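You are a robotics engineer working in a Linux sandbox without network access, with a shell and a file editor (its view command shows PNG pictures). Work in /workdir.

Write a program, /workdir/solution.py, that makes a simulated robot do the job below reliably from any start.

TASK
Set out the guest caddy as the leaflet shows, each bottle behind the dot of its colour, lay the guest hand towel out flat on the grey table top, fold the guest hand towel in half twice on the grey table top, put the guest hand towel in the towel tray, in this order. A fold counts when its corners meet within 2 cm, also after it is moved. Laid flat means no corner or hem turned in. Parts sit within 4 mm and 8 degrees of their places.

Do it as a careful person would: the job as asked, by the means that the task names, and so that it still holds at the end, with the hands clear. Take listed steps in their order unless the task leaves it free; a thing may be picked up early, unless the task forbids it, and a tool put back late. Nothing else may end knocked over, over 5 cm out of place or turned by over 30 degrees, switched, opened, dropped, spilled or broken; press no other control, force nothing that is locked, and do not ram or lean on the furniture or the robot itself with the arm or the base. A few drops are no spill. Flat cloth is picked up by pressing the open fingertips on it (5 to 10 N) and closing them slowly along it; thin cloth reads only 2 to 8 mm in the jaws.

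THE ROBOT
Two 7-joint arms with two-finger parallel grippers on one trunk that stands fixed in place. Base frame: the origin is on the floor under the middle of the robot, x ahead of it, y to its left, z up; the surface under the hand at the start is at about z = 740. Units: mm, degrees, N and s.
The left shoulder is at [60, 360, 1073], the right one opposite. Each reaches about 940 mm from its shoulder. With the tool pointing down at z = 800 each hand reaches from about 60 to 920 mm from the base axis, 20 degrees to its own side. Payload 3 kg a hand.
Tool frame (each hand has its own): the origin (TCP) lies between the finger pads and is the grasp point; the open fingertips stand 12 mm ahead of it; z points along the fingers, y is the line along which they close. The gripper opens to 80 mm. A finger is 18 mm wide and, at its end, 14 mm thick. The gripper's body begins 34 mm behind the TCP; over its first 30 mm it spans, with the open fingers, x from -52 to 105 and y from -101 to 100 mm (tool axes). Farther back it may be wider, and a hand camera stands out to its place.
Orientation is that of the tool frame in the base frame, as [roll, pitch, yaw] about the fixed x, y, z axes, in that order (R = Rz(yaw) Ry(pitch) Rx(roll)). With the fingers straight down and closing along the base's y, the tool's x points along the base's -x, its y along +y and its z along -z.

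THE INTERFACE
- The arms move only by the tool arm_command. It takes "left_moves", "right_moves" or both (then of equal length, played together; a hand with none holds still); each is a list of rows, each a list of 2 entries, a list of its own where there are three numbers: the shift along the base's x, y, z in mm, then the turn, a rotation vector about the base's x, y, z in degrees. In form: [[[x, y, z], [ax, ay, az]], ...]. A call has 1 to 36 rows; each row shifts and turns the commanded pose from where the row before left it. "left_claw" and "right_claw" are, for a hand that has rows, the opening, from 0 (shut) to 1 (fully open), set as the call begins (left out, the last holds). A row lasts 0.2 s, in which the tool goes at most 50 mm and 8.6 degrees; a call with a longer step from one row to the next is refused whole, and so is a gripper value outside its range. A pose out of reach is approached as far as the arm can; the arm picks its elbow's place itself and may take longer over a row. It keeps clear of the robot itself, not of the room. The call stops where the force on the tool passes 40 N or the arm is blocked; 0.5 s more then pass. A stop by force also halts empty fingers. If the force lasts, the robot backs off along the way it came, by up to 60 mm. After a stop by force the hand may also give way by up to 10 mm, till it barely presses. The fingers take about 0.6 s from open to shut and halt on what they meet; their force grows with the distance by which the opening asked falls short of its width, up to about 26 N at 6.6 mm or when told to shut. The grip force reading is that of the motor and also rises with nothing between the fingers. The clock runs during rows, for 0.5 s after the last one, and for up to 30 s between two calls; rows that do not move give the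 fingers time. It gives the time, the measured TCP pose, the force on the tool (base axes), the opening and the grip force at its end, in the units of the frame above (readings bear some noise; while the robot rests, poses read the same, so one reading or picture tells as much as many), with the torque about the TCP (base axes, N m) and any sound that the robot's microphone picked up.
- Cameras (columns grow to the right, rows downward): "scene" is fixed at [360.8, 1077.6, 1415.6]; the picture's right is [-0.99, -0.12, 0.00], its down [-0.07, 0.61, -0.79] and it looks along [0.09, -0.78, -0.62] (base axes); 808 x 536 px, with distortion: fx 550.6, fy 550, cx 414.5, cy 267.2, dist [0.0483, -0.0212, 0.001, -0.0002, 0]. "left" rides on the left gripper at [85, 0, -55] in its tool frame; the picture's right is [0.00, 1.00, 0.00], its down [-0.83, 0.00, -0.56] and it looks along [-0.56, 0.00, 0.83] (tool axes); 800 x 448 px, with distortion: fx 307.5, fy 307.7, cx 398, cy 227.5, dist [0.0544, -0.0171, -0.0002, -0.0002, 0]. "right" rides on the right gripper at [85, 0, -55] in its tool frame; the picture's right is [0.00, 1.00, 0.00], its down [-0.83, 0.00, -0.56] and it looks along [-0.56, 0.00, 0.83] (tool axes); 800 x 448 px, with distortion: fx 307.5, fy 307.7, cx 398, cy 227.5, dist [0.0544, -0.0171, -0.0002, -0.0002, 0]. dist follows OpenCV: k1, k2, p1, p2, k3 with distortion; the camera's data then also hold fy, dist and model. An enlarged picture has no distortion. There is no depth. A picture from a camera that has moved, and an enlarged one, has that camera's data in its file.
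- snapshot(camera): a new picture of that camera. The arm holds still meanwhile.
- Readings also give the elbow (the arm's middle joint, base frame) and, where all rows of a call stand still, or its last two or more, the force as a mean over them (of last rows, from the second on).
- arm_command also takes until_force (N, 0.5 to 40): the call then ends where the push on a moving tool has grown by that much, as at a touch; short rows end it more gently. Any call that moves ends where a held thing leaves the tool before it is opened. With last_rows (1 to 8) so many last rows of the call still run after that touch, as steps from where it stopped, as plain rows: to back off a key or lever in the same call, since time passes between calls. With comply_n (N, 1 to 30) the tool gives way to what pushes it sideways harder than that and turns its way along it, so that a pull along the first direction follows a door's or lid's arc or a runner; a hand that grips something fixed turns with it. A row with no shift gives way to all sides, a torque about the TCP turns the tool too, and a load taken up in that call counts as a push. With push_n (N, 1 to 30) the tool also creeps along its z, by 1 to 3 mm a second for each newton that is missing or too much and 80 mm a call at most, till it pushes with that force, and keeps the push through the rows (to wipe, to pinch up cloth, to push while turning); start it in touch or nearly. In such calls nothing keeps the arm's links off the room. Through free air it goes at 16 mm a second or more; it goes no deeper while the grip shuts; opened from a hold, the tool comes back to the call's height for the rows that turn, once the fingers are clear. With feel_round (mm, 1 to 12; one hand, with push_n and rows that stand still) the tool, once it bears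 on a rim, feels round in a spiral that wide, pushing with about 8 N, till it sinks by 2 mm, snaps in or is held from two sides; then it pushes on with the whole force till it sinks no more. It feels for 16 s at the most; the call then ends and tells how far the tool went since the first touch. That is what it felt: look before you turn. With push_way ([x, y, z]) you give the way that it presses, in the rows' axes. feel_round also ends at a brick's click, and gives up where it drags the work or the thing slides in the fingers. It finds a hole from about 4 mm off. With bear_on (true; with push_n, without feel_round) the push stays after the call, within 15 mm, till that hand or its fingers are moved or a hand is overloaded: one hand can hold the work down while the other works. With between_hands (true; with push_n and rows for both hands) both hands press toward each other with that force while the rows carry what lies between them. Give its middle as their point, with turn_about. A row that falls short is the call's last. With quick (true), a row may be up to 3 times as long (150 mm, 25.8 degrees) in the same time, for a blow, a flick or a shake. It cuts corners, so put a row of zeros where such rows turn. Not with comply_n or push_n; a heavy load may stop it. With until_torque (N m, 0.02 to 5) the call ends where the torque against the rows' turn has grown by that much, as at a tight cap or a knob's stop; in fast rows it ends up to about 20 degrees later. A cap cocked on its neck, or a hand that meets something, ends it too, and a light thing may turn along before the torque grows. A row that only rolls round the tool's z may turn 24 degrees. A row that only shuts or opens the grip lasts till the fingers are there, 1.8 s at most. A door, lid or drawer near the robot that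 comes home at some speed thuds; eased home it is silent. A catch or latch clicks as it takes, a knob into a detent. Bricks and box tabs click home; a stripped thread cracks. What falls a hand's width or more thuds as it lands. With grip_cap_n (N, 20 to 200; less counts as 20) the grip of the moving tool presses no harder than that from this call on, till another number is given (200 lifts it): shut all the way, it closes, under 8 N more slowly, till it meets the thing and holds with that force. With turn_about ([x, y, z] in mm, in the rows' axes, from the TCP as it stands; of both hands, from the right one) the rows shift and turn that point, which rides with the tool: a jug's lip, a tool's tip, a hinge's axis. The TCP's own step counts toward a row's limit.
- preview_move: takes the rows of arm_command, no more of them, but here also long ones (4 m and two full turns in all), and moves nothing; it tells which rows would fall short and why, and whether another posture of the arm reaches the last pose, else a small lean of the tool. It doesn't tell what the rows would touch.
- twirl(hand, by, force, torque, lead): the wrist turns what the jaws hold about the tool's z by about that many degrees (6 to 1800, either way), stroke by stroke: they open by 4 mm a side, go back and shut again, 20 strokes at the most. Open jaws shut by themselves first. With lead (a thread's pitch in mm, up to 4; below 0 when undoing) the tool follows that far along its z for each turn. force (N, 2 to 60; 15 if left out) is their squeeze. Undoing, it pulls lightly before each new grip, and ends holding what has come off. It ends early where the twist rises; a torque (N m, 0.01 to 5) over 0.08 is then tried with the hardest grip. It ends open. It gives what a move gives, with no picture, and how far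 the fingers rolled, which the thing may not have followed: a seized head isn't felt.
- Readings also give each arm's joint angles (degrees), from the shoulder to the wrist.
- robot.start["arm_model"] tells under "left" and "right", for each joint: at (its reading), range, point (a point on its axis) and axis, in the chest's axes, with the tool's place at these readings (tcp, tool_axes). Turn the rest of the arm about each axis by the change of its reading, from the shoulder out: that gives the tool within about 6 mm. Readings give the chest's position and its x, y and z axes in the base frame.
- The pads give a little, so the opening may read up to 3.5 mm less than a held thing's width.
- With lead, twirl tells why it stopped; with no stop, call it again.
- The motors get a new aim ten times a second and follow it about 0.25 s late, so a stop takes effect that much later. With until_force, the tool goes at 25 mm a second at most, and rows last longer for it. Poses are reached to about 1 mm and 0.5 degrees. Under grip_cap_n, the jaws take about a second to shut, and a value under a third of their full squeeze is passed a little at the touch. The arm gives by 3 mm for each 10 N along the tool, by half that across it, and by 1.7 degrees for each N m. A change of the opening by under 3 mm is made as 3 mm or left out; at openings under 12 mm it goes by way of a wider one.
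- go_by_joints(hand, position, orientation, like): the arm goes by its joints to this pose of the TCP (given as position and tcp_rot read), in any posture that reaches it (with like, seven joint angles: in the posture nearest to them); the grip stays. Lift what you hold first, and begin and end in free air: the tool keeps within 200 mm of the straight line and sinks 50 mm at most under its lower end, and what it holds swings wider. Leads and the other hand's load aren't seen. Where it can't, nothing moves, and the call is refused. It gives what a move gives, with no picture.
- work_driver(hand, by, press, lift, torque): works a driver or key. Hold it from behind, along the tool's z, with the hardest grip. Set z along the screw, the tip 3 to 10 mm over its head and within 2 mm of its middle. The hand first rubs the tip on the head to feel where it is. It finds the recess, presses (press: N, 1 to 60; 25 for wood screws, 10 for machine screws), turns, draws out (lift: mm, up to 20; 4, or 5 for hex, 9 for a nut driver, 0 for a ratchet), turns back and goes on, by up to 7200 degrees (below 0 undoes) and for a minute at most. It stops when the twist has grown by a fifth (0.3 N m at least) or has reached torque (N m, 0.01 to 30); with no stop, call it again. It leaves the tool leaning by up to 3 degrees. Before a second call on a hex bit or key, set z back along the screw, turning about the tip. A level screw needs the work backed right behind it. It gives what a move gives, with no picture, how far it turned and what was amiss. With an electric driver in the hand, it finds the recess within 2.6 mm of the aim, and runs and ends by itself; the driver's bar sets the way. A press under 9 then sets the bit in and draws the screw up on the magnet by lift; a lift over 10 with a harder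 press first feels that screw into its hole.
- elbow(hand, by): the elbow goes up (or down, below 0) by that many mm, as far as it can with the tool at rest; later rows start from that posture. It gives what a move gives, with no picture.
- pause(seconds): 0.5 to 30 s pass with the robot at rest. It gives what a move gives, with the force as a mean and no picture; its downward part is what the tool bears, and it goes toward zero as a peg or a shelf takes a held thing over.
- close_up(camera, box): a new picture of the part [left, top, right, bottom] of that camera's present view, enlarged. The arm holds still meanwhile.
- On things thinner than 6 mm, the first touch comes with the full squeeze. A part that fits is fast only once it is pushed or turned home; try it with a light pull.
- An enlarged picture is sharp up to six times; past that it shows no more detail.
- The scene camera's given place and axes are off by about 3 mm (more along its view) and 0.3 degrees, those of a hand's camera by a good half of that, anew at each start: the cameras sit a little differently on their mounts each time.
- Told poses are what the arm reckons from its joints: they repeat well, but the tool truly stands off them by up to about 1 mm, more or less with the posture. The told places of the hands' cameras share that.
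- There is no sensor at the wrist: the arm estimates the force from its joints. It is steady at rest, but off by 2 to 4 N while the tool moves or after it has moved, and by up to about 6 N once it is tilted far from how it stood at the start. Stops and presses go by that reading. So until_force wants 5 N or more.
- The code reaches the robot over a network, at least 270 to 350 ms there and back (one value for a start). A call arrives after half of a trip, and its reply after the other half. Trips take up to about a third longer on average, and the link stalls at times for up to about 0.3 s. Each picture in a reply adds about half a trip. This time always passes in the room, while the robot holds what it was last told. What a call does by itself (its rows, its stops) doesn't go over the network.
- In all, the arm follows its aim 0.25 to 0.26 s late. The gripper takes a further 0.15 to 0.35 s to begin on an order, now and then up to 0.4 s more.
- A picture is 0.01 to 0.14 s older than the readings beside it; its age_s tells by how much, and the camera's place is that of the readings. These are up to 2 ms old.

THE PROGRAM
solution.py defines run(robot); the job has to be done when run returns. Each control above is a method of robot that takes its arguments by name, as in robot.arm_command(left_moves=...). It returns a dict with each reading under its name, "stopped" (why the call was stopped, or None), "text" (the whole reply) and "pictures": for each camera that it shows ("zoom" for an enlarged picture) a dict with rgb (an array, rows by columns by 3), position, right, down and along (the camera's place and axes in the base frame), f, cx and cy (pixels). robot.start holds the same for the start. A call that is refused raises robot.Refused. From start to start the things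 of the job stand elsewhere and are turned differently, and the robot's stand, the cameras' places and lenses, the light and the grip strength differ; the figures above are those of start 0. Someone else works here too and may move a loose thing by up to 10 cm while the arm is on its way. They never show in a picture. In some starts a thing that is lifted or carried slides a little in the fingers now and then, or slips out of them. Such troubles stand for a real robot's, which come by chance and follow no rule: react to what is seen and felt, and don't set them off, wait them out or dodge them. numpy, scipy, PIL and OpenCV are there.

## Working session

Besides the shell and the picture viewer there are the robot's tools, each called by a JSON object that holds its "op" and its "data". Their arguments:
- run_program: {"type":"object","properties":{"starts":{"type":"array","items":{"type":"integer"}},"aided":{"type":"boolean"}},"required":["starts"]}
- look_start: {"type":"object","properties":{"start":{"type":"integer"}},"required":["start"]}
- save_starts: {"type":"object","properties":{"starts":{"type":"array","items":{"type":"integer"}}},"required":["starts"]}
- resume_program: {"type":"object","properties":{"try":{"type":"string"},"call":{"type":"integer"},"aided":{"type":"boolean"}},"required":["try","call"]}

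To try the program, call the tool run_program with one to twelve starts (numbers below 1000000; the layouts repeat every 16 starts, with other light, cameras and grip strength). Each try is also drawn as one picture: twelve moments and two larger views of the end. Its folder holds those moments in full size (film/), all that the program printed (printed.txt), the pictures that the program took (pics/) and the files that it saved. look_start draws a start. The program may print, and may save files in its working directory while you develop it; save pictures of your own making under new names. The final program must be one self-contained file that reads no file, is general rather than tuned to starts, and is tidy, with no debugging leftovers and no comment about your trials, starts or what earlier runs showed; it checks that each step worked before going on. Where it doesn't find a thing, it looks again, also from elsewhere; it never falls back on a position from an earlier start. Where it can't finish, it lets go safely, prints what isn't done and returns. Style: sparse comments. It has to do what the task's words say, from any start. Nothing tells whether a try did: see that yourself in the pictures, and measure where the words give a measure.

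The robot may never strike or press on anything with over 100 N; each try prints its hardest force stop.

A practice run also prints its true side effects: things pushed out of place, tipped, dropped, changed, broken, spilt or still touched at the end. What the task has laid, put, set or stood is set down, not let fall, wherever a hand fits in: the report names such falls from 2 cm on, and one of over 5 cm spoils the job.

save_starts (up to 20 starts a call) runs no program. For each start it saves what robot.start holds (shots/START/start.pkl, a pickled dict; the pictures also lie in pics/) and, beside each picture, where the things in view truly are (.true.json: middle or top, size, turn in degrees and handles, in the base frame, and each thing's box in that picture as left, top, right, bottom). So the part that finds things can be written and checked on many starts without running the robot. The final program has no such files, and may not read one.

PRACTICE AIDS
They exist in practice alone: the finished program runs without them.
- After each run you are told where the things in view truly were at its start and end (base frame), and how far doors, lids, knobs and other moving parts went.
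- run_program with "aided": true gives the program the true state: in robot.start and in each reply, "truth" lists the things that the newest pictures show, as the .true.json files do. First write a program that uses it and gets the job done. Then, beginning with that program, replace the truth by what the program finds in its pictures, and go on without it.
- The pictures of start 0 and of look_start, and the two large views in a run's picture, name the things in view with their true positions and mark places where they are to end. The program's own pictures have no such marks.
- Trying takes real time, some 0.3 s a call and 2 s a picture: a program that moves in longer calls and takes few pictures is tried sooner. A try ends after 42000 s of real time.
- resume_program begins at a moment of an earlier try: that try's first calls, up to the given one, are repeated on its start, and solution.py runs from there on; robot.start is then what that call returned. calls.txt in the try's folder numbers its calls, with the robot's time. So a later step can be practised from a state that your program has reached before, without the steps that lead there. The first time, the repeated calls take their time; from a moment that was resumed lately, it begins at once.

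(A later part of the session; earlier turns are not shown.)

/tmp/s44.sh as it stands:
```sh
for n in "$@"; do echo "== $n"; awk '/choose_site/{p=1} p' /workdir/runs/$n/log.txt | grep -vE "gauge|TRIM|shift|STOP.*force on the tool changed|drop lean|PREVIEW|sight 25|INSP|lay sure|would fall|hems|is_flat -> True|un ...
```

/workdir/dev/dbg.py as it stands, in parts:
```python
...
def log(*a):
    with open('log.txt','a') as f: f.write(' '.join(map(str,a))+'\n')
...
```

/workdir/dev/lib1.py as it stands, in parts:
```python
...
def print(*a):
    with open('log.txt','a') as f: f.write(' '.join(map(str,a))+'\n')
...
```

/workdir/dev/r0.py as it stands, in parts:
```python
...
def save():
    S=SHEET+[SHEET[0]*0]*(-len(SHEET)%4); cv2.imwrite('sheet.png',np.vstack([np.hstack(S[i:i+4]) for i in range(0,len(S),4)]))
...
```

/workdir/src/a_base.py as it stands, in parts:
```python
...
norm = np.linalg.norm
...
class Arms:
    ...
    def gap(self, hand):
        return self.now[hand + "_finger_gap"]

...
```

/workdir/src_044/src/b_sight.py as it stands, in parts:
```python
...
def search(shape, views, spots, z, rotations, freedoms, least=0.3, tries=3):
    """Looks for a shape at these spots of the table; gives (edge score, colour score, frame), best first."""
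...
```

```bash
cd /workdir; awk '$2>985 && $2<1130 || /SHORT|PREVIEW/' runs/045_start273/log.txt | cut -c1-220 | tail -40; ls runs/045_start273/pics | tail -30 | tr '\n' ' '; ls runs/045_start273/film
```

```text
  PREVIEW 206 left hand would fall short: row 5 (row 5: the arm would meet the other arm; short by 73.0 mm and 2.0 degrees; another posture of the arm reaches the last pose)
  PREVIEW 209 left hand would fall short: row 6 (row 6: the arm would meet the other arm; short by 73.0 mm and 2.0 degrees; another posture of the arm reaches the last pose)
  PREVIEW 210 right hand would fall short: row 6 (row 6: the arm would meet the other arm; short by 70.0 mm and 2.0 degrees; another posture of the arm reaches the last pose)
  PREVIEW 211 right hand would fall short: row 6 (row 6: the arm would meet the other arm; short by 70.0 mm and 2.0 degrees; another posture of the arm reaches the last pose)
  PREVIEW 212 left hand would fall short: row 6 (row 6: the arm would meet the other arm; short by 73.0 mm and 2.0 degrees; another posture of the arm reaches the last pose)
  PREVIEW 213 left hand would fall short: row 6 (row 6: the arm would meet the other arm; short by 73.0 mm and 2.0 degrees; another posture of the arm reaches the last pose)
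  PREVIEW 301 right hand would fall short: row 11 (row 11: the arm would meet the other arm; short by 177.0 mm and 4.0 degrees; another posture of the arm reaches the last pose)
483 991.9 pinch -> True  L1/1 d34 gap[4.5, 4.8] [([4.2, 1.8], 4), ([3.9, 1.7], 3)] pitch[0, 0] at[[673, -122], [699, 136]] 
485 998.7 draw_taut 121.34 -> 132.04   
494 1026.6 look a0.96 [397, 302, 397, 298] [[807, -104, 743], [801, 191, 743], [420, 185, 743], [425, -110, 743]] 0.99 752.0
494 1026.6 is_flat -> False   
503 1045.1 pinch -> True  L1/1 d34 gap[3.9, 3.9] [([3.9, 1.5], 6), ([3.9, 1.5], 4)] pitch[0, 0] at[[432, 166], [437, -92]] 
505 1051.7 draw_taut 121.01 -> 128.77   
514 1076.4 look a0.95 [392, 302, 396, 294] [[812, -124, 743], [819, 172, 743], [441, 176, 745], [436, -115, 743]] 0.95 753.0
523 1095.0 pinch -> True  L1/1 d34 gap[3.9, 3.9] [([4.1, 1.6], 4), ([4.5, 2.1], 4)] pitch[0, 6] at[[452, 156], [448, -100]] 
525 1100.8 draw_taut 119.19 -> 127.95   
534 1126.2 look a0.94 [391, 302, 390, 291] [[806, -112, 743], [806, 184, 743], [432, 179, 746], [430, -109, 743]] 0.95 752.0
593_right.json 593_right.png 612_right.json 612_right.png 614_right.json 614_right.png 634_right.json 634_right.png 636_right.json 636_right.png 654_right.json 654_right.png 656_right.json 656_right.png 675_right.json 675_right.png 677_right.json 677_right.png 696_right.json 696_right.png 698_right.json 698_right.png 717_right.json 717_right.png 719_right.json 719_right.png 738_right.json 738_right.png 740_right.json 740_right.png 00_0s.png
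01_51s.png
02_85s.png
03_137s.png
04_228s.png
05_349s.png
06_486s.png
07_679s.png
08_840s.png
09_1042s.png
10_1226s.png
11_1501s.png
```

```bash
cd /workdir; bash /tmp/s44.sh 045_start279 045_start280 045_start261; cat src/f_outline.py
```

```text
== 045_start279
372 choose_site -> None [355.5 70.8] [555.5 70.8] 1 edge 336 cpu3;387 look a0.31 False;414 True L1/1 d34 gap[4.6,5.3];423 taut 124.65 ;448 look a0.99 [412,295,411,294];470 True L1/1 d34 gap[4.6,4.8]
488 ERR1 0 [-8,11,10] [-14,10,6];502 look a0.50 [195,303,205,303];522 True L2/1 d48 gap[4.2,4.6];528 taut 127.36 ;552 look a1.00 [411,296,410,295];573 True L1/1 d34 gap[3.2,4.6]
590 ERR1 1 [-12,10,7] [1,12,9];601 look a0.51 [210,299,207,301];627 True L2/2 d56 gap[7.0,2.3];644 look a0.48 [202,280,208,291];669 True L2/2 d60 gap[9.1,10.6];696 look a0.27 [208,165,201,155]
698 ERR2 False 35.7 [[-12,10,8],[-4,33,21],[-7,16,26]] 33;701 look a0.27 [208,165,201,155];715 True L4/2 d60 gap[8.4];726 look a0.35 False;752 False L2/1 d48 gap[3.2,0.0];764 look a0.35 [86,288,132,283];790 False L2/1 d48 gap[5.9,0.0];800 look a0.34 [88,288,132,280];826 False L2/1 d48 gap[6.3,0.0];836 look a0.34 [93,285,125,280];856 True L2/1 d48 gap[9.3,4.2];873 look a0.34 False;895 True L1/1 d34 gap[8.2,4.8]; lay short;902 taut 131.85 ;928 look a0.30 [161,303,76,305]; STOP 466 946 (left hand): the held thing left the tool;951 True L1/1 d34 gap[4.8,4.4];962 taut 188.37 ;962 crosswise_site -> [375.5 120.8] ;986 look a0.47 [224,216,268,393];1007 True L1/1 d34 gap[4.6,2.7]; lay short;1013 taut 123.94 ;1041 look a0.47 [185,344,210,315]; STOP 504 1060 (left hand): the held thing left the tool;1065 True L1/1 d34 gap[4.6,2.7];1073 taut 140.68 ;1099 look a0.80 [275,370,297,323];1126 True L1/1 d34 gap[4.4,3.4];1134 taut 124.57 ;1163 look a1.00 [414,298,414,291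];1184 True L1/1 d34 gap[4.4,3.2]
1202 ERR1 0 [-11,8,4] [-6,18,6];1213 look a0.51 [202,305,209,303];1235 True L2/1 d48 gap[13.5,4.6];1249 look a0.50 [198,299,206,302];1270 True L2/1 d48 gap[13.5,4.6];1287 look a0.50 [199,306,207,300];1308 True L2/1 d48 gap[12.9,4.4];1323 look a0.50 [199,302,206,301];1343 True L2/1 d48 gap[12.7,4.2];1362 look a0.50 [199,309,205,300];1378 pleat -> True [12.9];1399 shake_out -> None ;1403 look a0.30 [217,131,221,206];1426 True L1/1 d34 gap[6.1,8.7]; lay short;1434 taut 117.20 ;1464 look a0.42 False; STOP 670 1482 (left hand): the held thing left the tool;1487 True L1/1 d34 gap[2.9,13.5]; lay short;1495 taut 123.70 ;1509 GIVEUP time;1525 set_out -> [] 
1525 DONE {'caddy': [],'towel': ['its corners meeting within 2 cm']};
== 045_start280
422 choose_site -> None [349.2 7.1] [549.2 7.1] 1 edge 337 cpu3;437 look a0.30 [235,183,181,209];453 pleat -> True [16.6];462 drag -> True ;464 look a0.31 False;489 True L1/1 d34 gap[4.6,4.4];498 taut 129.18 ;525 look a0.95 [400,297,403,295];525 is_flat -> False ;547 True L1/1 d34 gap[4.7,4.6]; lay short;554 taut 121.36 ;577 look a0.44 False;598 True L1/1 d34 gap[5.2,6.9]; lay short;610 taut 179.64 ;610 crosswise_site -> [369.2 57.1] ;637 look a0.70 [298,419,139,429];657 True L1/1 d34 gap[3.1,4.1];668 taut 188.47 ;668 crosswise_site -> [369.2 57.1] ;691 look a0.79 False;721 pleat -> True [4.6];727 drag -> True ;739 look a0.65 False;761 True L1/1 d34 gap[3.5,11.4]; lay short;767 taut 114.85 ;793 look a0.49 False;818 pleat -> True [14.5];825 drag -> True ;836 look a0.48 [282,341,153,279];857 True L1/1 d34 gap[13.0,3.9]; lay short;872 taut 184.91 ;872 crosswise_site -> [369.2 57.1] ;894 look a0.90 [277,407,296,404];926 True L1/1 d34 gap[3.0,4.7];933 taut 127.53 ;962 look a0.99 [401,302,417,292];984 True L1/1 d34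 gap[3.0,4.7]
1002 ERR1 0 [-42,1,44] [-44,16,15];1011 look a0.50 [196,297,207,304];1033 True L2/1 d48 gap[6.6,3.4];1040 taut 130.44 ;1067 look a0.97 [394,300,414,294];1089 True L1/1 d34 gap[4.5,4.4];1096 taut 122.96 ;1121 look a0.75 [294,297,296,335];1142 True L1/1 d34 gap[4.6,5.5];1150 taut 129.37 ;1175 look a0.96 [388,299,404,293];1196 True L1/1 d34 gap[4.9,7.0]; lay short;1202 taut 127.41 ;1226 look a0.68 [279,298,281,303];1247 True L1/1 d34 gap[4.8,4.7];1253 taut 129.61 ;1280 look a1.01 [419,298,417,294];1301 True L1/1 d34 gap[4.2,3.4]
1319 ERR1 1 [-2,11,7] [5,15,5];1329 look a0.50 [210,301,207,299];1356 True L2/2 d56 gap[9.9,8.6]
1391 ERR2 True 16.1 [[-2,11,9],[-3,24,19],[-4,8,31]] 24;1418 True L4/4 d66 gap[17.1];1434 transfer -> True ;1437 look a0.27 [212,161,207,150]
1441 TRAY True 16.1 [[3,9,15],[-2,21,23],[-3,6,33]] 21;1456 set_out -> [] 
1456 DONE {'caddy': [],'towel': []};
== 045_start261
865 choose_site -> None [ 422.8 -226.4] [ 622.8 -226.4] -1 edge 387 cpu2;871 look a0.31 [188,194,200,241];895 pleat -> True [9.0];905 drag -> True ;916 look a0.31 [240,197,152,221];940 True L1/1 d34 gap[4.7,5.2];948 taut 123.51 ;980 look a0.98 [405,296,409,290];1003 True L1/1 d34 gap[4.7,4.8]
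1020 ERR1 0 [-11,13,13] [12,15,7];1031 look a0.51 [205,305,205,303];1053 True L2/1 d48 gap[3.2,5.6];1058 taut 126.54 ;1088 look a0.98 [415,297,413,284];1088 is_flat -> False ;1111 True L1/1 d34 gap[4.2,4.1];1118 taut 126.70 ;1146 look a0.98 [412,296,410,289];1169 True L1/1 d34 gap[3.2,4.3]
1186 ERR1 0 [-11,9,11] [-19,16,7];1198 look a0.50 [206,302,195,303];1219 True L2/1 d48 gap[5.2,5.3];1225 taut 123.10 ;1255 look a0.97 [411,298,393,293];1283 True L1/1 d34 gap[4.4,4.2]; lay short;1290 taut 121.27 ;1318 look a0.42 [164,354,112,337];1339 True L1/1 d34 gap[6.3,6.8]; lay short;1352 taut 187.51 ;1352 crosswise_site -> [ 442.8 -176.4] ;1375 look a0.47 [198,407,106,389];1396 True L1/1 d34 gap[4.6,5.0];1409 taut 188.01 ;1409 crosswise_site -> [ 442.8 -176.4] ;1432 look a0.42 [43,369,235,438]; STOP 669 1450 (right hand): the held thing left the tool;1456 True L1/1 d34 gap[6.0,4.2]; lay short;1464 taut 136.91 ;1479 GIVEUP time;1493 set_out -> [] 
1493 DONE {'caddy': [],'towel': ['its corners meeting within 2 cm']};


# ---------------------------------------------------------------- the towel's outline

WIDTH, LENGTH, LAYER = 297.0, 411.0, 6.0
Corner = namedtuple("Corner", "at inward angle doubt step")


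def line_through(points):
    """The middle, direction and scatter of points along a line."""
    middle = points.mean(0)
    _, spread, axis = np.linalg.svd(points - middle, full_matrices=False)
    return middle, axis[0] * np.sign(axis[0] @ (points[-1] - points[0]) + 1e-9), spread[1] / math.sqrt(len(points))


def crossing(a, u, b, v):
    return a + u * ((b - a) @ left_of(v)) / (u @ left_of(v) + 1e-9)


def hem_between(first, second):
    return [Corner(end, way(heading(second - first) + turn), 90.0, 0.0, 0) for end, turn in ((first, 45), (second, 135))]


class Outline:
    """The rim of the towel on the table, anticlockwise in steps of 2 mm, where it lies so many layers deep."""

    def __init__(self, view, layers=1):
        self.points, self.seen, self.area, self.corners = np.zeros((0, 2)), np.zeros(0, bool), 0.0, []
        mask = cv2.morphologyEx(np.uint8(view.mask("purple")) & view.open, cv2.MORPH_CLOSE, np.ones((3, 3)))
        bulk = cv2.morphologyEx(mask, cv2.MORPH_OPEN, np.ones((15, 15)))
        _, pieces = cv2.connectedComponents(mask)
        spots = view.onto(np.argwhere(bulk[::4, ::4])[:, ::-1] * 4, TABLE) if bulk[::4, ::4].any() else np.zeros((0, 2))
        near = pieces[::4, ::4][bulk[::4, ::4] > 0][(np.abs(spots - (560, 50)) < (440, 700)).all(1)]
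        if len(near) < 40:
            return
        large = cv2.resize(np.float32(pieces == np.bincount(near).argmax()), None, fx=3, fy=3)
        rims = cv2.findContours(np.uint8(large > 0.5), cv2.RETR_EXTERNAL, cv2.CHAIN_APPROX_NONE)[0]
        pixels = (max(rims, key=len)[:, 0] - 1) / 3
        high, low = view.onto(pixels, TABLE + LAYER * layers), view.onto(pixels, TABLE + 1)
        sense = np.sign(cv2.contourArea(np.float32(high), True))
        inward = sense * left_of(np.roll(high, -12, 0) - np.roll(high, 12, 0))
        points = np.where(((view.eye[:2] - high) * inward).sum(1, keepdims=True) < 0, low, high)[::int(sense)]
        points = np.mean([np.roll(points, k, 0) for k in range(-3, 4)], 0)
        run = np.cumsum(norm(points - np.roll(points, 1, 0), axis=1))
        at = np.arange(0, run[-1], 2.0)
        self.points = np.column_stack([np.interp(at, run, c) for c in points.T])
        seen = cv2.erode(view.open, np.ones((7, 7)))[view.index(pixels)][::int(sense)]
        self.seen = np.interp(at, run, seen) > 0.99
        self.area = cv2.contourArea(np.float32(self.points)) / (WIDTH * LENGTH)
        self.find_corners()

    def find_corners(self):
        """A corner of the towel is square and sharp, between straight hems; a fold seldom is all that."""
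        points = self.points
        before, after = unit(points - np.roll(points, 10, 0)), unit(np.roll(points, -10, 0) - points)
        bend = np.degrees(np.arctan2((left_of(before) * after).sum(1), (before * after).sum(1)))
        for i in np.flatnonzero((bend > 45) & (bend >= np.max([np.roll(bend, k) for k in range(-10, 11)], 0))):
            arms = [points.take(i + np.arange(*span), 0, mode="wrap") for span in ((-17, -2), (3, 18))]
            if self.seen.take(i + np.arange(-9, 10), mode="wrap").all():
                (a, u, first), (b, v, second) = map(line_through, arms)
                angle, tip = 180 - wrap(heading(v) - heading(u), 90), crossing(a, u, b, v)
                blunt = norm(points.take(i + np.arange(-4, 5), 0, mode="wrap") - tip, axis=1).min()
                doubt = abs(angle - 88) / 15 + blunt / 3 + (first + second) / 1.5
                self.corners.append(Corner(tip if blunt < 6 else points[i], unit(v - u), angle, doubt, i))

    def plain_spot(self, step):
        middle, along, _ = line_through(self.points.take(step + np.arange(-12, 13), 0, mode="wrap"))
        return Corner(middle, left_of(along), 180.0, 3.5, step % len(self.points))

    def hems(self):
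        """(doubt, first end, second end) for stretches of the rim that may be a short hem, likeliest first."""
        pairs, found = list(itertools.permutations(self.corners, 2)), []
        for corner in self.corners:
            pairs += [(corner, self.plain_spot(corner.step + 140)), (self.plain_spot(corner.step - 140), corner)]
        for a, b in pairs:
            chord, rim = norm(a.at - b.at), 2 * ((b.step - a.step) % len(self.points))
            if 190 < chord < 420:
                misfit = min(abs(rim - WIDTH), abs(rim - LENGTH) + 30) / 20 + (rim - chord) / 40
                found.append((a.doubt + b.doubt + misfit, a, b))
        return sorted(found, key=lambda hem: hem[0])

    @property
    def middle(self):
        return (self.points.min(0) + self.points.max(0)) / 2

    def inside(self, xy):
        return cv2.pointPolygonTest(np.float32(self.points), tuple(xy), True)

    def square_corner(self, xy, yaw, within):
        """Where the outermost layers near xy end, for a corner that points toward yaw; None if it isn't in view."""
        near = np.flatnonzero(norm(self.points - xy, axis=1) < within)
        if not len(near):
            return None
        tip = near[np.argmax(self.points[near] @ way(yaw))]
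        steps = tip + np.arange(-14, 15)
        rim, normals = self.points.take(steps, 0, mode="wrap"), way(yaw + vec(-45, 45))
        corner = (rim @ normals.T).max(0) @ normals
        good = self.seen.take(steps[7:-7], mode="wrap").all() and norm(corner - self.points[tip]) < 19
        return corner if good else None

    def quad(self, ahead=0.0):
        """Looking that way, the corners at the far right, far left, near left and near right; None if it has no four."""
        yaws = wrap(cv2.minAreaRect(np.float32(self.points))[2], ahead, 90) + vec(-45, 45, 135, 225)
        corners = [self.square_corner(self.middle, yaw, LENGTH) for yaw in yaws]
        return None if any(corner is None for corner in corners) else np.array(corners)

    def end_corners(self, ahead):
        """The right and the left end of a short hem that lies that way, if one does."""
        for _ in range(2):
            ends = [self.square_corner(self.middle, ahead + side, LENGTH) for side in (-45, 45)]
            if any(end is None for end in ends):
                return None
            ahead = heading(ends[1] - ends[0]) - 90
        return ends if abs(norm(ends[1] - ends[0]) - WIDTH) < 35 else None

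    def is_rectangle(self, depth, width, slack, ahead=0.0):
        quad = self.quad(ahead)
        if quad is None:
            return False
        lengths = norm(quad - np.roll(quad, 1, 0), axis=1)
        filled = self.area * WIDTH * LENGTH / cv2.contourArea(np.float32(quad))
        return np.abs(lengths - [depth, width] * 2).max() < slack and abs(filled - 1) < 0.07


def top_corner(view, near, normals, layers):
    """The corner of the uppermost layer: going outward along either normal, it ends at the first dark line."""
    steps, ends = np.arange(-70.0, 36.0), vec(-25, -25)
    for k in (0, 1, 0, 1):
        beside = ends[1 - k] - np.arange(7, 24, 2)
        spots = near + steps[:, None, None] * normals[k] + beside[:, None] * normals[1 - k]
        pixels = np.float32(view.pixels(at_height(spots, TABLE + LAYER * layers)))
        profile = np.log(cv2.remap(np.float32(view.image[..., 0]), pixels, None, cv2.INTER_LINEAR).clip(0.02))
        dark = np.flatnonzero(np.median(profile[:-4] - profile[4:], 1) > 0.14)
        if not len(dark):
            return None
        ends[k] = steps[dark[0] + 3]
    return near + ends @ normals
```

```bash
cd /workdir; python - <<'E'
from PIL import Image
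ims=[Image.open(f'runs/045_start273/pics/{n}_right.png') for n in (634,654)]+[Image.open('runs/045_start273/film/'+n).resize((800,448)) for n in ('09_1042s.png','10_1226s.png')]
W=Image.new('RGB',(1600,896))
for i,m in enumerate(ims): W.paste(m,(800*(i%2),448*(i//2)))
W.save('/tmp/v.png')
E
cat runs/045_start273/calls.txt | sed -n 495,516p
```

```text
495 1027.5 s preview_move
496 1033.2 s arm_command
497 1034.9 s arm_command
498 1037.1 s arm_command
499 1039.4 s arm_command
500 1040.8 s arm_command
501 1042.2 s arm_command
502 1043.7 s arm_command
503 1045.1 s arm_command
504 1049.2 s arm_command
505 1051.7 s arm_command
506 1055.6 s arm_command
507 1062.5 s arm_command
508 1064.9 s arm_command
509 1066.9 s arm_command
510 1071.0 s arm_command
511 1074.0 s arm_command
512 1074.3 s snapshot
513 1076.4 s arm_command
514 1076.7 s snapshot
515 1077.4 s preview_move
516 1082.9 s arm_command
```

View /tmp/v.png

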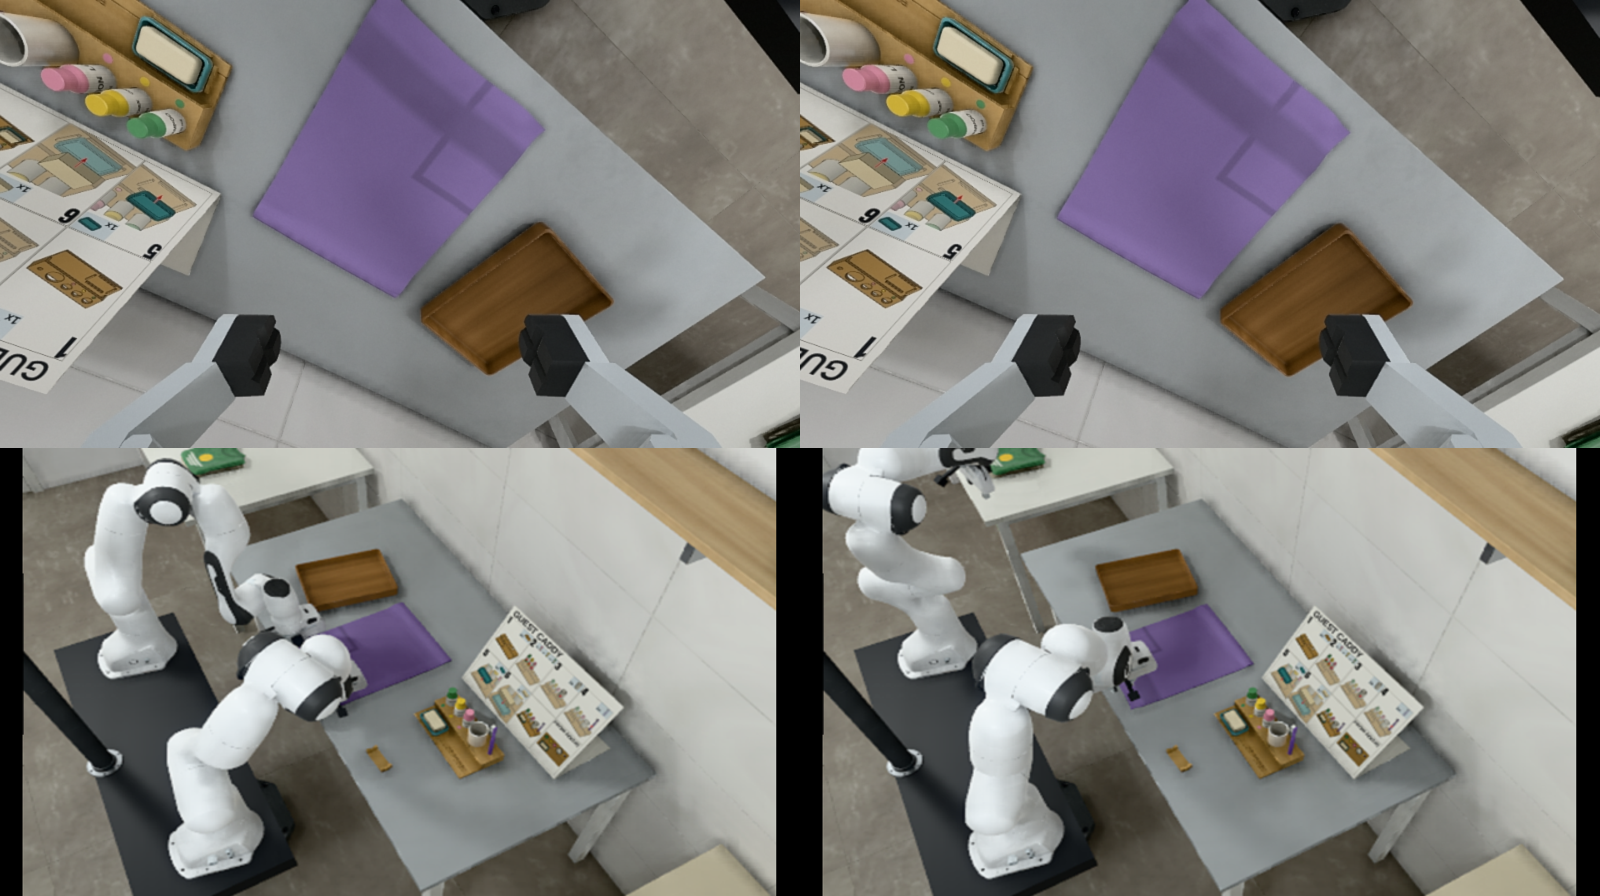

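```bash
cd /workdir; cat > /tmp/lay.py <<'E'
import re,glob,ast,sys,numpy as np,collections
D=collections.defaultdict(list)
for f in sorted(glob.glob('runs/04[3-5]_start*/log.txt')):
    near=None;kind=None;prev=None;P=None
    for l in open(f):
        if 'choose_site' in l: near=np.array([float(x) for x in re.search(r'None\s+\[(.*?)\]',l).group(1).split()])
        if 'pinch -> True' in l: P=re.search(r'L(\d/\d)',l).group(1),ast.literal_eval(re.search(r'gap(\[.*?\])',l).group(1))
        if 'lay sure' in l or 'lay short' in l: kind=l.split()[1]
        if 'crosswise' in l or 'put_down' in l: kind=None
        if ' look a' in l:
            a=float(re.search(r'look a([\d.]+)',l).group(1))
            if kind=='sure' and a>.9:
                C=np.array(ast.literal_eval(re.search(r'\[\[.*\]\]',l).group(0))); i=np.argsort(C[:,0]); N,F=C[i[:2]],C[i[2:]]; N=N[np.argsort(N[:,1])];F=F[np.argsort(F[:,1])]
                D[(int(f.split('start')[1].split('/')[0])%16,f[5:17])].append(f"{P[0]}@{int(near[0])},{int(near[1])}:a{a:.2f} n{(N[:,0]-near[0]).round().astype(int).tolist()} f{(F[:,0]-near[0]-411).round().astype(int).tolist()}".replace(', ',','))
            kind=None; prev=a
for k in sorted(D):
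    if any('a0.9' in x and 'a0.99' not in x for x in D[k]) or '-a' in sys.argv: print(k[0],k[1],' | '.join(D[k]))
print(sum(map(len,D.values())),sum(1 for v in D.values() for x in v if float(re.search(r':a([\d.]+)',x).group(1))<.975))
E
python /tmp/lay.py; cat dev/y2.py
```

```text
0 044_start256 1/1@362,284:a0.97 n[-26,-7] f[-27,-5] | 1/1@362,284:a0.99 n[-23,7] f[-22,0]
1 043_start225 1/1@421,70:a0.96 n[1,-16] f[-1,-16] | 1/1@421,70:a1.00 n[0,-2] f[-4,0] | 2/1@421,70:a0.99 n[12,-3] f[16,-8] | 2/1@421,70:a0.99 n[-32,-29] f[-37,-28] | 2/1@421,70:a0.98 n[5,-20] f[8,-33]
1 045_start273 1/1@422,10:a0.95 n[3,-8] f[-4,-12] | 1/1@422,10:a0.99 n[0,2] f[4,4] | 1/1@422,34:a0.96 n[3,-2] f[-26,-32] | 1/1@422,34:a0.95 n[14,19] f[-21,-14] | 1/1@422,34:a0.94 n[8,10] f[-27,-27] | 1/1@422,34:a0.94 n[11,5] f[-34,-27] | 1/1@422,34:a0.94 n[7,13] f[-28,-25] | 1/1@422,34:a0.95 n[5,9] f[-28,-28] | 1/1@422,34:a0.96 n[5,5] f[-27,-28] | 1/1@422,34:a0.95 n[8,6] f[-26,-28] | 1/1@422,34:a0.95 n[7,5] f[-26,-28]
2 044_start258 1/1@372,-9:a0.97 n[-14,-58] f[-21,-73] | 1/1@372,-9:a1.00 n[-8,-7] f[-12,-5] | 1/1@372,-9:a1.00 n[-4,-7] f[-5,-1]
4 044_start260 1/1@424,45:a0.98 n[-2,1] f[-9,-3]
4 045_start276 1/1@421,12:a0.98 n[-24,-28] f[-22,-23]
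5 045_start261 1/1@422,-226:a0.98 n[-8,-22] f[-14,-25] | 2/1@422,-226:a0.98 n[-14,-41] f[-9,-42] | 1/1@422,-226:a0.98 n[-30,-21] f[-30,-21] | 2/1@422,-226:a0.97 n[-47,-58] f[-47,-81]
6 044_start262 1/1@412,22:a0.99 n[-17,-25] f[-15,-21] | 2/1@412,22:a0.98 n[-33,20] f[-35,20] | 2/1@412,22:a0.99 n[3,24] f[9,26]
6 045_start262 1/1@413,20:a1.00 n[-6,-3] f[-7,1] | 2/1@413,20:a0.98 n[-23,11] f[-25,16] | 1/1@413,20:a0.99 n[-4,-17] f[-1,-15] | 1/1@413,20:a0.99 n[11,19] f[6,24]
7 043_start231 1/1@357,120:a0.97 n[-3,-6] f[-10,-16] | 1/1@357,120:a0.98 n[-27,-21] f[-22,-27] | 2/1@357,120:a0.99 n[-8,-34] f[-5,-33] | 2/1@357,120:a0.98 n[-24,-41] f[-23,-43]
8 044_start264 1/1@346,4:a0.97 n[-4,-15] f[-23,-19] | 1/1@346,4:a0.97 n[-2,-9] f[-10,-16] | 1/1@346,4:a0.99 n[-12,-19] f[-11,-20]
8 045_start280 1/1@349,7:a0.95 n[-16,-5] f[-27,-15] | 1/1@349,7:a0.99 n[1,-12] f[-27,-5] | 2/1@349,7:a0.97 n[-22,-37] f[-45,-32] | 1/1@349,7:a0.96 n[3,-3] f[-59,-10] | 1/1@349,7:a1.01 n[-29,-30] f[-25,-26]
11 044_start267 1/1@372,-46:a0.99 n[7,-4] f[6,-5] | 2/1@372,-46:a0.98 n[24,-22] f[25,-22] | 1/1@372,-46:a1.00 n[-8,-5] f[-3,-5] | 1/1@372,-46:a0.99 n[-24,-27] f[-23,-22]
11 045_start283 1/1@372,-44:a0.97 n[-36,-10] f[-44,-20] | 1/1@372,-44:a0.96 n[-2,-27] f[-37,-23] | 1/1@372,-44:a1.01 n[-3,-1] f[1,2] | 2/1@372,-44:a1.00 n[10,-18] f[10,-14]
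12 043_start236 1/1@371,177:a1.00 n[20,2] f[25,1] | 2/1@371,177:a0.98 n[4,-19] f[4,-39]
14 044_start270 1/1@367,232:a1.00 n[-24,-6] f[-23,-8] | 2/1@367,232:a1.01 n[8,11] f[12,16] | 2/1@367,232:a0.95 n[41,-12] f[-52,-11] | 1/1@367,232:a1.00 n[-50,0] f[-52,-5] | 2/1@367,232:a1.00 n[-21,14] f[-29,16]
103 23
LIMIT=560
@guarded
def run(robot):
    if 'truth' not in robot.start and 'R' not in globals(): return _run(robot._r)
    trace_towel()
    b=Bench(robot); b.get_bearings(); loose(b); T=Towel(b)
    try:
        while SPY.t<LIMIT: r=T.put_away(); log(SPY.n,SPY.t,'DONE',r); T.shunned=[]
    except GiveUp as e: log('GIVEUP',e)
    b.clear_hands()
```

```bash
cd /workdir; cat > /tmp/ep.py <<'E'
import re,glob,ast,sys,numpy as np,collections
T=collections.defaultdict(list); eps=[]
for f in sorted(glob.glob('runs/04[0-5]_start*/log.txt')):
    a=None;act=[];C=None;n=0;t0=None;hems='';first=True
    for l in open(f):
        if ' look a' in l:
            b=float(re.search(r'look a([\d.]+)',l).group(1)); t=float(l.split()[1]); m=re.search(r'\[\[.*\]\]',l)
            if act and hems is not None and a is not None: T[' '.join(act)].append((a,b,f[5:17],t))
            if hems is not None and act:
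                n+=1; t0=t0 or tp
                if b>.93: eps.append((f[5:17],n,round(t-t0),first)); n=0;t0=None;first=False
            a=b;tp=t;act=[];hems=None;C=np.array(ast.literal_eval(m.group(0))) if m else None
        if l.startswith('   hems'): hems=l
        if 'pinch ->' in l and 'L1/1' in l and hems is not None:
            at=np.array(ast.literal_eval(re.search(r'at(\[\[.*?\]\])',l).group(1)))
            if 'True' in l:
                k=[int(np.linalg.norm(C[:,:2]-p,axis=1).argmin()) if np.linalg.norm(C[:,:2]-p,axis=1).min()<42 else -1 for p in at]
                g=ast.literal_eval(re.search(r'gap(\[.*?\])',l).group(1)); k=[c if x<7.3 else -1 for c,x in zip(k,g)]
                act.append('short' if sorted(k) in([0,1],[2,3]) else 'long' if sorted(k) in ([0,3],[1,2]) else 'diag' if min(k)>=0 else 'one' if max(k)>=0 else 'none')
            else: act.append('miss')
        if 'L2/1' in l and 'pinch' in l: act.append('peel')
        for w in ('lay sure','lay short','crosswise_site','put_down','drag','shake_out','unfold'):
            if w in l and hems is not None: act.append(w.replace('lay ','').upper() if 'lay' in w else w[:5])
    if n: eps.append((f[5:17],n,round(tp-t0),'open'))
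for k,v in sorted(T.items(),key=lambda x:-len(x[1])):
    b=np.array([x[1] for x in v])
    if len(v)>2: print(f'{k:28s} n{len(v):3d} from {np.median([x[0] for x in v]):.2f} flat {np.mean(b>.93):.2f} >.6 {np.mean(b>.6):.2f} med {np.median(b):.2f}')
print([e[1:3] for e in eps if e[3] is True]); print([e[1:3] for e in eps if e[3] is False]); print([e[:3] for e in eps if e[3]=='open'])
E
python /tmp/ep.py
```

```text
short SURE                   n118 from 0.37 flat 0.97 >.6 0.98 med 0.99
peel SURE                    n 57 from 0.50 flat 0.86 >.6 0.93 med 0.99
peel                         n 52 from 0.50 flat 0.00 >.6 0.00 med 0.50
one SHORT                    n 41 from 0.44 flat 0.00 >.6 0.24 med 0.46
unfol                        n 37 from 0.26 flat 0.00 >.6 0.00 med 0.26
drag                         n 28 from 0.32 flat 0.00 >.6 0.04 med 0.36
none SHORT                   n 16 from 0.35 flat 0.00 >.6 0.12 med 0.33
long SURE                    n 13 from 0.80 flat 0.15 >.6 1.00 med 0.86
miss                         n 12 from 0.31 flat 0.00 >.6 0.00 med 0.31
one SURE                     n 10 from 0.81 flat 0.00 >.6 1.00 med 0.77
shake                        n  9 from 0.49 flat 0.00 >.6 0.00 med 0.36
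long SURE cross              n  8 from 0.88 flat 0.00 >.6 1.00 med 0.80
one SHORT cross              n  7 from 0.42 flat 0.00 >.6 0.57 med 0.70
short SHORT                  n  7 from 0.36 flat 0.00 >.6 0.86 med 0.67
none SHORT cross             n  4 from 0.32 flat 0.00 >.6 0.25 med 0.53
long SHORT cross             n  4 from 0.39 flat 0.00 >.6 0.75 med 0.76
[(1, 54), (1, 66), (1, 59), (1, 59), (1, 64), (1, 62), (1, 55), (1, 56), (1, 55), (1, 62), (1, 68), (1, 65), (2, 98), (1, 54), (1, 54), (2, 86), (3, 167), (2, 119), (2, 85), (1, 56), (1, 55), (3, 123), (1, 68), (2, 123), (1, 66), (1, 54), (1, 59), (1, 60), (1, 66), (1, 60), (1, 53), (1, 58), (1, 52), (1, 60), (1, 66), (1, 69), (1, 54), (1, 56), (1, 57), (1, 62), (2, 86), (11, 530), (2, 101), (1, 55), (1, 62), (1, 67), (1, 68), (1, 54), (2, 95), (2, 101), (1, 60), (5, 295), (4, 240), (2, 87), (1, 56), (1, 57), (2, 99), (3, 167), (1, 68), (2, 109), (1, 67), (2, 94), (1, 54), (1, 59), (16, 740), (1, 61), (2, 88), (1, 56), (2, 88), (1, 66)]
[(1, 57), (1, 57), (1, 54), (1, 52), (1, 54), (1, 55), (2, 126), (1, 57), (1, 55), (2, 133), (9, 502), (7, 358), (8, 415), (6, 297), (6, 320), (3, 147), (1, 50), (5, 252), (1, 52), (5, 229), (2, 104), (5, 239), (1, 66), (1, 52), (1, 57), (3, 175), (1, 56), (1, 51), (1, 52), (2, 84), (1, 55), (3, 122), (1, 53), (1, 56), (2, 97), (1, 53), (1, 50), (3, 118), (1, 54), (2, 83), (1, 52), (4, 177), (3, 135), (1, 58), (1, 55), (1, 55), (1, 59), (2, 80), (2, 76), (1, 56), (1, 55), (3, 163), (4, 182), (2, 96), (2, 94), (1, 65), (2, 98), (1, 61), (1, 52), (2, 127), (1, 53), (3, 134), (3, 163), (2, 108), (2, 120), (4, 165), (3, 135), (1, 58), (3, 133), (1, 55), (2, 85), (1, 58), (1, 58), (1, 57), (1, 56), (2, 118), (2, 110), (2, 118), (9, 234), (1, 50), (1, 50), (1, 50), (1, 58), (1, 51), (1, 52),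 (1, 50), (1, 50), (1, 50), (10, 463), (8, 437), (1, 56), (2, 108), (2, 105), (1, 55), (2, 101), (4, 158)]
[('041_start192', 5, 214), ('041_start194', 4, 214), ('041_start197', 4, 199), ('041_start200', 1, 58), ('041_start206', 6, 282), ('042_start209', 3, 171), ('042_start210', 10, 442), ('042_start217', 3, 124), ('042_start222', 5, 232), ('042_start224', 5, 222), ('043_start227', 5, 432), ('043_start236', 6, 173), ('043_start241', 3, 100), ('044_start259', 2, 76), ('044_start261', 3, 187), ('044_start262', 7, 369), ('044_start270', 4, 150), ('045_start261', 3, 177), ('045_start272', 14, 786), ('045_start279', 6, 251)]
```

```bash
cd /workdir; cat > /tmp/nf.py <<'E'
import re,glob,ast,sys,numpy as np
for f in sorted(glob.glob('runs/04[2-5]_start*/log.txt')):
    L=open(f).read().split('\n'); idx=[i for i,l in enumerate(L) if ' look a' in l]; site=''
    for i,j in zip(idx,idx[1:]):
        a,b=(float(re.search(r'look a([\d.]+)',L[k]).group(1)) for k in (i,j)); blk=L[i:j]
        s=[l for l in L[:i] if 'choose_site' in l]
        if a>.62 and b<.93 and any('hems' in l for l in blk):
            print(f[5:17],L[i].split()[1],re.search(r'None\s+(\[.*?\])',s[-1]).group(1),'e',re.search(r'edge (\d+)',s[-1]).group(1),f'{a}->{b}',re.search(r'\[\[.*\]\]',L[i]).group(0).replace(', ',',').replace(',743',''),*[re.sub(r' \[\(\[.*\)\]| pitch\[.*?\]|L1/1|pinch ->|^\d+ [\d.]+ |   ','',l).replace(', ',',') if 'PREV' not in l else 'PV' for l in blk[1:] if 'STOP' not in l and 'is_flat' not in l and 'would' not in l and 'pleat' not in l])
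E
python /tmp/nf.py | cut -c1-300
```

```text
042_start208 354.8 [363.3 285.6] e 287 0.82->0.77 [[347,428],[643,444],[649,76],[470,167,759]] hems 10:3.5 0-:5.4 1-:5.9 -1:5.9  True   d34 gap[2.9,3.2] at[[360,410],[372,151]]  lay sure draw_taut 120.77 -> 132.46
042_start208 409.2 [363.3 285.6] e 287 0.77->0.55 [[380,432,746],[628,434],[607,82],[468,58,764]] hems --:5.0 -0:5.3 3-:5.4 0-:5.5  True   d34 gap[2.9,7.7] at[[668,149],[633,421]]  lay short draw_taut 122.00 -> 136.76
042_start208 521.6 [363.3 285.6] e 287 0.8->0.74 [[402,525,777],[592,479,751],[600,91],[440,137,749]] hems 2-:5.9 --:6.1 -2:6.8 0-:6.9  True   d34 gap[3.5,4.8] at[[591,112],[637,346]]  lay sure draw_taut 110.71 -> 118.25
042_start209 411.3 [429.1  69.6] e 385 0.86->0.85 [[474,321,751],[749,289,749],[702,-104],[468,-72,750]] hems 03:5.4 32:5.6 -3:5.8 2-:6.0  True   d34 gap[2.9,3.4] at[[484,305],[483,-55]]  lay sure draw_taut 122.00 -> 185.92
042_start209 528.7 [429.1  69.6] e 385 0.94->0.88 [[483,323,748],[744,314,749],[756,-88],[463,-73,746]] hems 32:3.2 03:5.0 10:5.7 -3:5.7  True   d34 gap[3.6,3.2] at[[490,303],[476,-53]]  lay sure draw_taut 122.00 -> 188.28
042_start209 582.8 [429.1  69.6] e 385 0.88->0.9 [[481,327,748],[745,312,749],[726,-89],[469,-67,745]] hems 32:5.1 03:5.2 -3:5.6 10:6.0  True   d34 gap[3.8,3.2] at[[488,307],[482,-47]]  lay sure draw_taut 122.00 -> 188.37
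042_start209 640.1 [429.1  69.6] e 385 0.9->0.92 [[483,326,748],[748,313,749],[734,-89],[470,-69,746]] hems 32:4.5 03:4.9 -3:5.6 10:5.6  True   d34 gap[3.6,3.2] at[[490,305],[483,-49]]  lay sure draw_taut 122.00 -> 188.34
042_start211 581.6 [418.8 218.3] e 287 0.65->0.56 [[691,380],[646,96,745],[515,72,745],[543,365,753]] hems --:4.5 --:4.6 --:4.8 --:5.5  True   d34 gap[5.4,7.8] at[[670,100],[697,364]]  lay short draw_taut 122.00 -> 130.78
042_start214 461.0 [415.4  20.3] e 387 0.63->0.8 [[474,277],[712,172],[469,-150,746],[402,-111,744]] hems 21:4.5 10:5.1 2-:5.5 03:5.5  True   d34 gap[3.1,5.9] at[[476,-129],[692,156]]  lay short draw_taut 122.00 -> 187.64
042_start214 515.3 [415.4  20.3] e 387 0.8->0.81 [[720,283,773],[447,261,747],[449,-112,746],[656,-112]] hems -1:4.5 01:5.4 1-:5.4 12:5.6  True   d34 gap[3.1,4.8] at[[463,243],[480,2]]  lay sure draw_taut 112.28 -> 142.33
042_start215 523.7 [356.8 121.8] e 337 0.91->0.89 [[374,257,744],[368,-28,760],[702,-90],[785,197]] hems 23:2.9 30:4.8 -0:5.6 0-:5.6  True   d34 gap[3.2,2.8] at[[761,190],[389,244]]  lay sure draw_taut 122.00 -> 187.49
042_start222 232.6 [367.6 235. ] e 236 0.98->0.76 [[728,383,744],[720,84],[306,100,746],[327,389]] choose_site -> None  [343.6 227. ] [623.6 227. ] 1 edge 236 cpu2 hems 32:2.5 10:3.0 03:4.4 21:4.4  True   d34 gap[9.1,3.7] at[[337,365],[318,113]]  lay short draw_taut 118.83 -> 127.78
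042_start222 294.2 [343.6 227. ] e 236 0.76->0.72 [[669,391,744],[680,96],[472,92,749],[454,382,753]] hems --:2.4 10:2.8 0-:3.0 -1:3.8  True   d34 gap[4.8,4.8] at[[365,362],[377,100]]  lay sure draw_taut 122.00 -> 134.09
043_start233 73.4 [363.7  38.5] e 336 0.68->0.53 [[686,-114],[675,180],[428,186,759],[436,-104,759]] hems 01:3.9 --:4.3 1-:4.5 -0:4.7 drag -> True
043_start233 439.1 [363.7  38.5] e 336 0.69->0.7 [[489,210,760],[600,195,749],[626,-95],[374,-82,782]] hems -2:5.7 2-:6.2 32:6.5 --:6.7  True   d34 gap[8.2,4.8] at[[382,-76],[604,-80]]  lay short draw_taut 110.00 -> 110.00
044_start260 633.0 [424.1  45.2] e 388 0.75->0.8 [[420,-63,780],[663,-96],[677,199],[499,268,747]] hems 1-:5.7 -1:6.1 3-:6.3 1-:6.5  True   d34 gap[3.7,3.0] at[[653,-78],[692,160]]  lay sure draw_taut 112.15 -> 120.17
044_start260 691.1 [424.1  45.2] e 388 0.8->0.77 [[652,-100],[428,-89,761],[457,170],[696,240]] hems -1:4.6 1-:4.9 --:5.6 --:6.0  True   d34 gap[4.1,4.4] at[[437,185],[439,-74]]  lay sure draw_taut 121.06 -> 130.04
044_start262 666.3 [412.7  22.6] e 386 0.83->0.76 [[441,-124,745],[653,-131],[658,274],[444,262,752]] hems -3:5.0 3-:5.4 30:5.7 -3:6.0  True   d34 gap[3.1,4.7] at[[458,248],[467,4]]  lay sure draw_taut 113.02 -> 132.54
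044_start264 473.5 [346.8   4.2] e 335 0.97->0.86 [[735,-144],[739,151],[332,143,741],[343,-140]] hems 01:4.0 23:4.5 12:5.2 1-:6.0  True   d34 gap[4.6,3.7] at[[717,134],[349,133]]  lay sure draw_taut 122.00 -> 185.64 crosswise_site -> [366.8  54.2]
044_start267 721.8 [372.  -46.7] e 336 0.88->0.68 [[783,-140],[692,124],[416,105,749],[388,-178,778]] hems -0:5.8 --:5.9 0-:5.9 0-:6.0  True   d34 gap[9.5,4.8] at[[763,-125],[716,104]]  lay short draw_taut 108.17 -> 114.27
044_start269 595.4 [214.4  42.7] e 187 1.0->0.78 [[615,-105],[616,188,744],[204,188],[202,-102,748]] choose_site -> None  [214.4  34.7] [454.4  74.7] 1 edge 187 cpu3 hems 23:3.4 01:3.9 30:4.7 23:5.5  True   d34 gap[3.5,4.3] at[[215,-90],[460,-94]]  lay sure draw_taut 112.13 -> 124.94
044_start270 511.1 [367.6 232.7] e 236 0.76->0.47 [[694,379,747],[700,86],[491,84,749],[490,377,757]] hems 10:3.3 --:3.4 0-:3.6 -1:4.5  True   d34 gap[6.3,5.2] at[[395,363],[398,97]]  lay short draw_taut 122.00 -> 133.38
045_start261 1255.5 [ 422.8 -226.4] e 387 0.97->0.42 [[787,-352],[753,-56],[365,-85,726],[376,-373,732]] hems 01:3.4 23:5.5 30:5.7 0-:6.0  True   d34 gap[4.4,4.2] at[[734,-72],[488,-99]]  lay short draw_taut 114.28 -> 121.27
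045_start262 560.8 [413.8  20.6] e 386 0.98->0.82 [[841,136,746],[800,-158],[391,-114,749],[425,163]] hems 10:2.9 03:5.1 0-:5.6 -0:5.7  True   d34 gap[4.3,4.0] at[[812,126],[441,153]]  lay sure draw_taut 122.00 -> 186.27 crosswise_site -> [433.8  70.6]
045_start272 899.8 [369.9 283.7] e 286 0.73->0.47 [[366,506,783],[651,488,764],[513,264],[377,127,766]] hems 1-:4.2 --:5.8 --:5.9 1-:6.7  True   d34 gap[5.3,4.3] at[[593,247],[639,478]]  lay short draw_taut 107.96 -> 115.10
045_start272 1012.9 [369.9 283.7] e 286 0.87->0.36 [[328,418,746],[622,454,745],[686,86,746],[490,173,750]] hems 10:2.9 -0:5.5 0-:5.6 1-:6.2  True   d34 gap[4.7,2.5] at[[589,439],[334,404]]  lay sure put_down -> False
045_start272 1141.6 [369.9 283.7] e 286 0.79->0.46 [[637,110],[418,119],[391,476,792],[652,432,750]] hems 0-:5.8 --:6.1 --:6.4 --:6.5  True   d34 gap[3.1,12.1] at[[624,126],[648,367]]  lay short draw_taut 111.24 -> 122.45
045_start273 416.1 [422.2  10.4] e 386 0.95->0.83 [[829,-130],[821,164],[414,147,748],[425,-123]] hems 01:4.2 12:6.1 -0:6.3 0-:6.4  True   d34 gap[4.2,4.5] at[[797,149],[433,138]]  lay short draw_taut 122.00 -> 183.39 crosswise_site -> [442.2  60.4]
045_start280 525.4 [349.2   7.1] e 337 0.95->0.44 [[733,-145],[745,151,744],[344,149,744],[333,-134]] hems 01:3.5 1-:6.1 -0:6.1 -1:6.1  True   d34 gap[4.7,4.6] at[[726,136],[482,142]]  lay short draw_taut 112.84 -> 121.36
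045_start280 637.3 [349.2   7.1] e 337 0.7->0.79 [[464,304,744],[479,165,748],[368,-184,753],[642,-75,750]] hems 30:4.8 23:5.4 -0:5.5 -3:6.1  True   d34 gap[3.1,4.1] at[[624,-63],[460,280]]  lay sure draw_taut 122.00 -> 188.47 crosswise_site -> [369.2  57.1]
045_start280 691.1 [349.2   7.1] e 337 0.79->0.65 [[372,250],[609,222],[593,-152],[375,-135,744]] hems 3-:5.1 03:5.7 -3:5.9 --:5.9 drag -> True
045_start280 739.7 [349.2   7.1] e 337 0.65->0.49 [[374,248],[610,222],[588,-135,744],[468,-121]] hems 03:4.9 0-:5.5 -3:5.7 -0:5.8  True   d34 gap[3.5,11.4] at[[387,228],[416,-4]]  lay short draw_taut 108.06 -> 114.85
045_start280 1067.7 [349.2   7.1] e 337 0.97->0.75 [[728,147],[715,-151],[327,-133,711],[312,155,734]] hems 10:3.3 32:4.3 03:4.4 -0:5.5  True   d34 gap[4.5,4.4] at[[706,132],[463,142]]  lay sure draw_taut 112.37 -> 122.96
045_start280 1175.3 [349.2   7.1] e 337 0.96->0.68 [[352,-141,749],[346,146],[750,165],[701,-118,744]] hems 10:3.2 -2:4.5 10:5.3 0-:5.4  True   d34 gap[4.9,7.0] at[[360,128],[364,-123]]  lay short draw_taut 116.80 -> 127.41
045_start283 456.7 [372.9 -44.9] e 337 0.96->0.72 [[371,-183],[346,104,747],[761,110,745],[747,-184]] hems 32:3.8 10:4.6 21:5.2 -1:5.9  True   d34 gap[4.0,8.6] at[[735,-165],[747,98]]  lay short draw_taut 121.17 -> 130.80
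```

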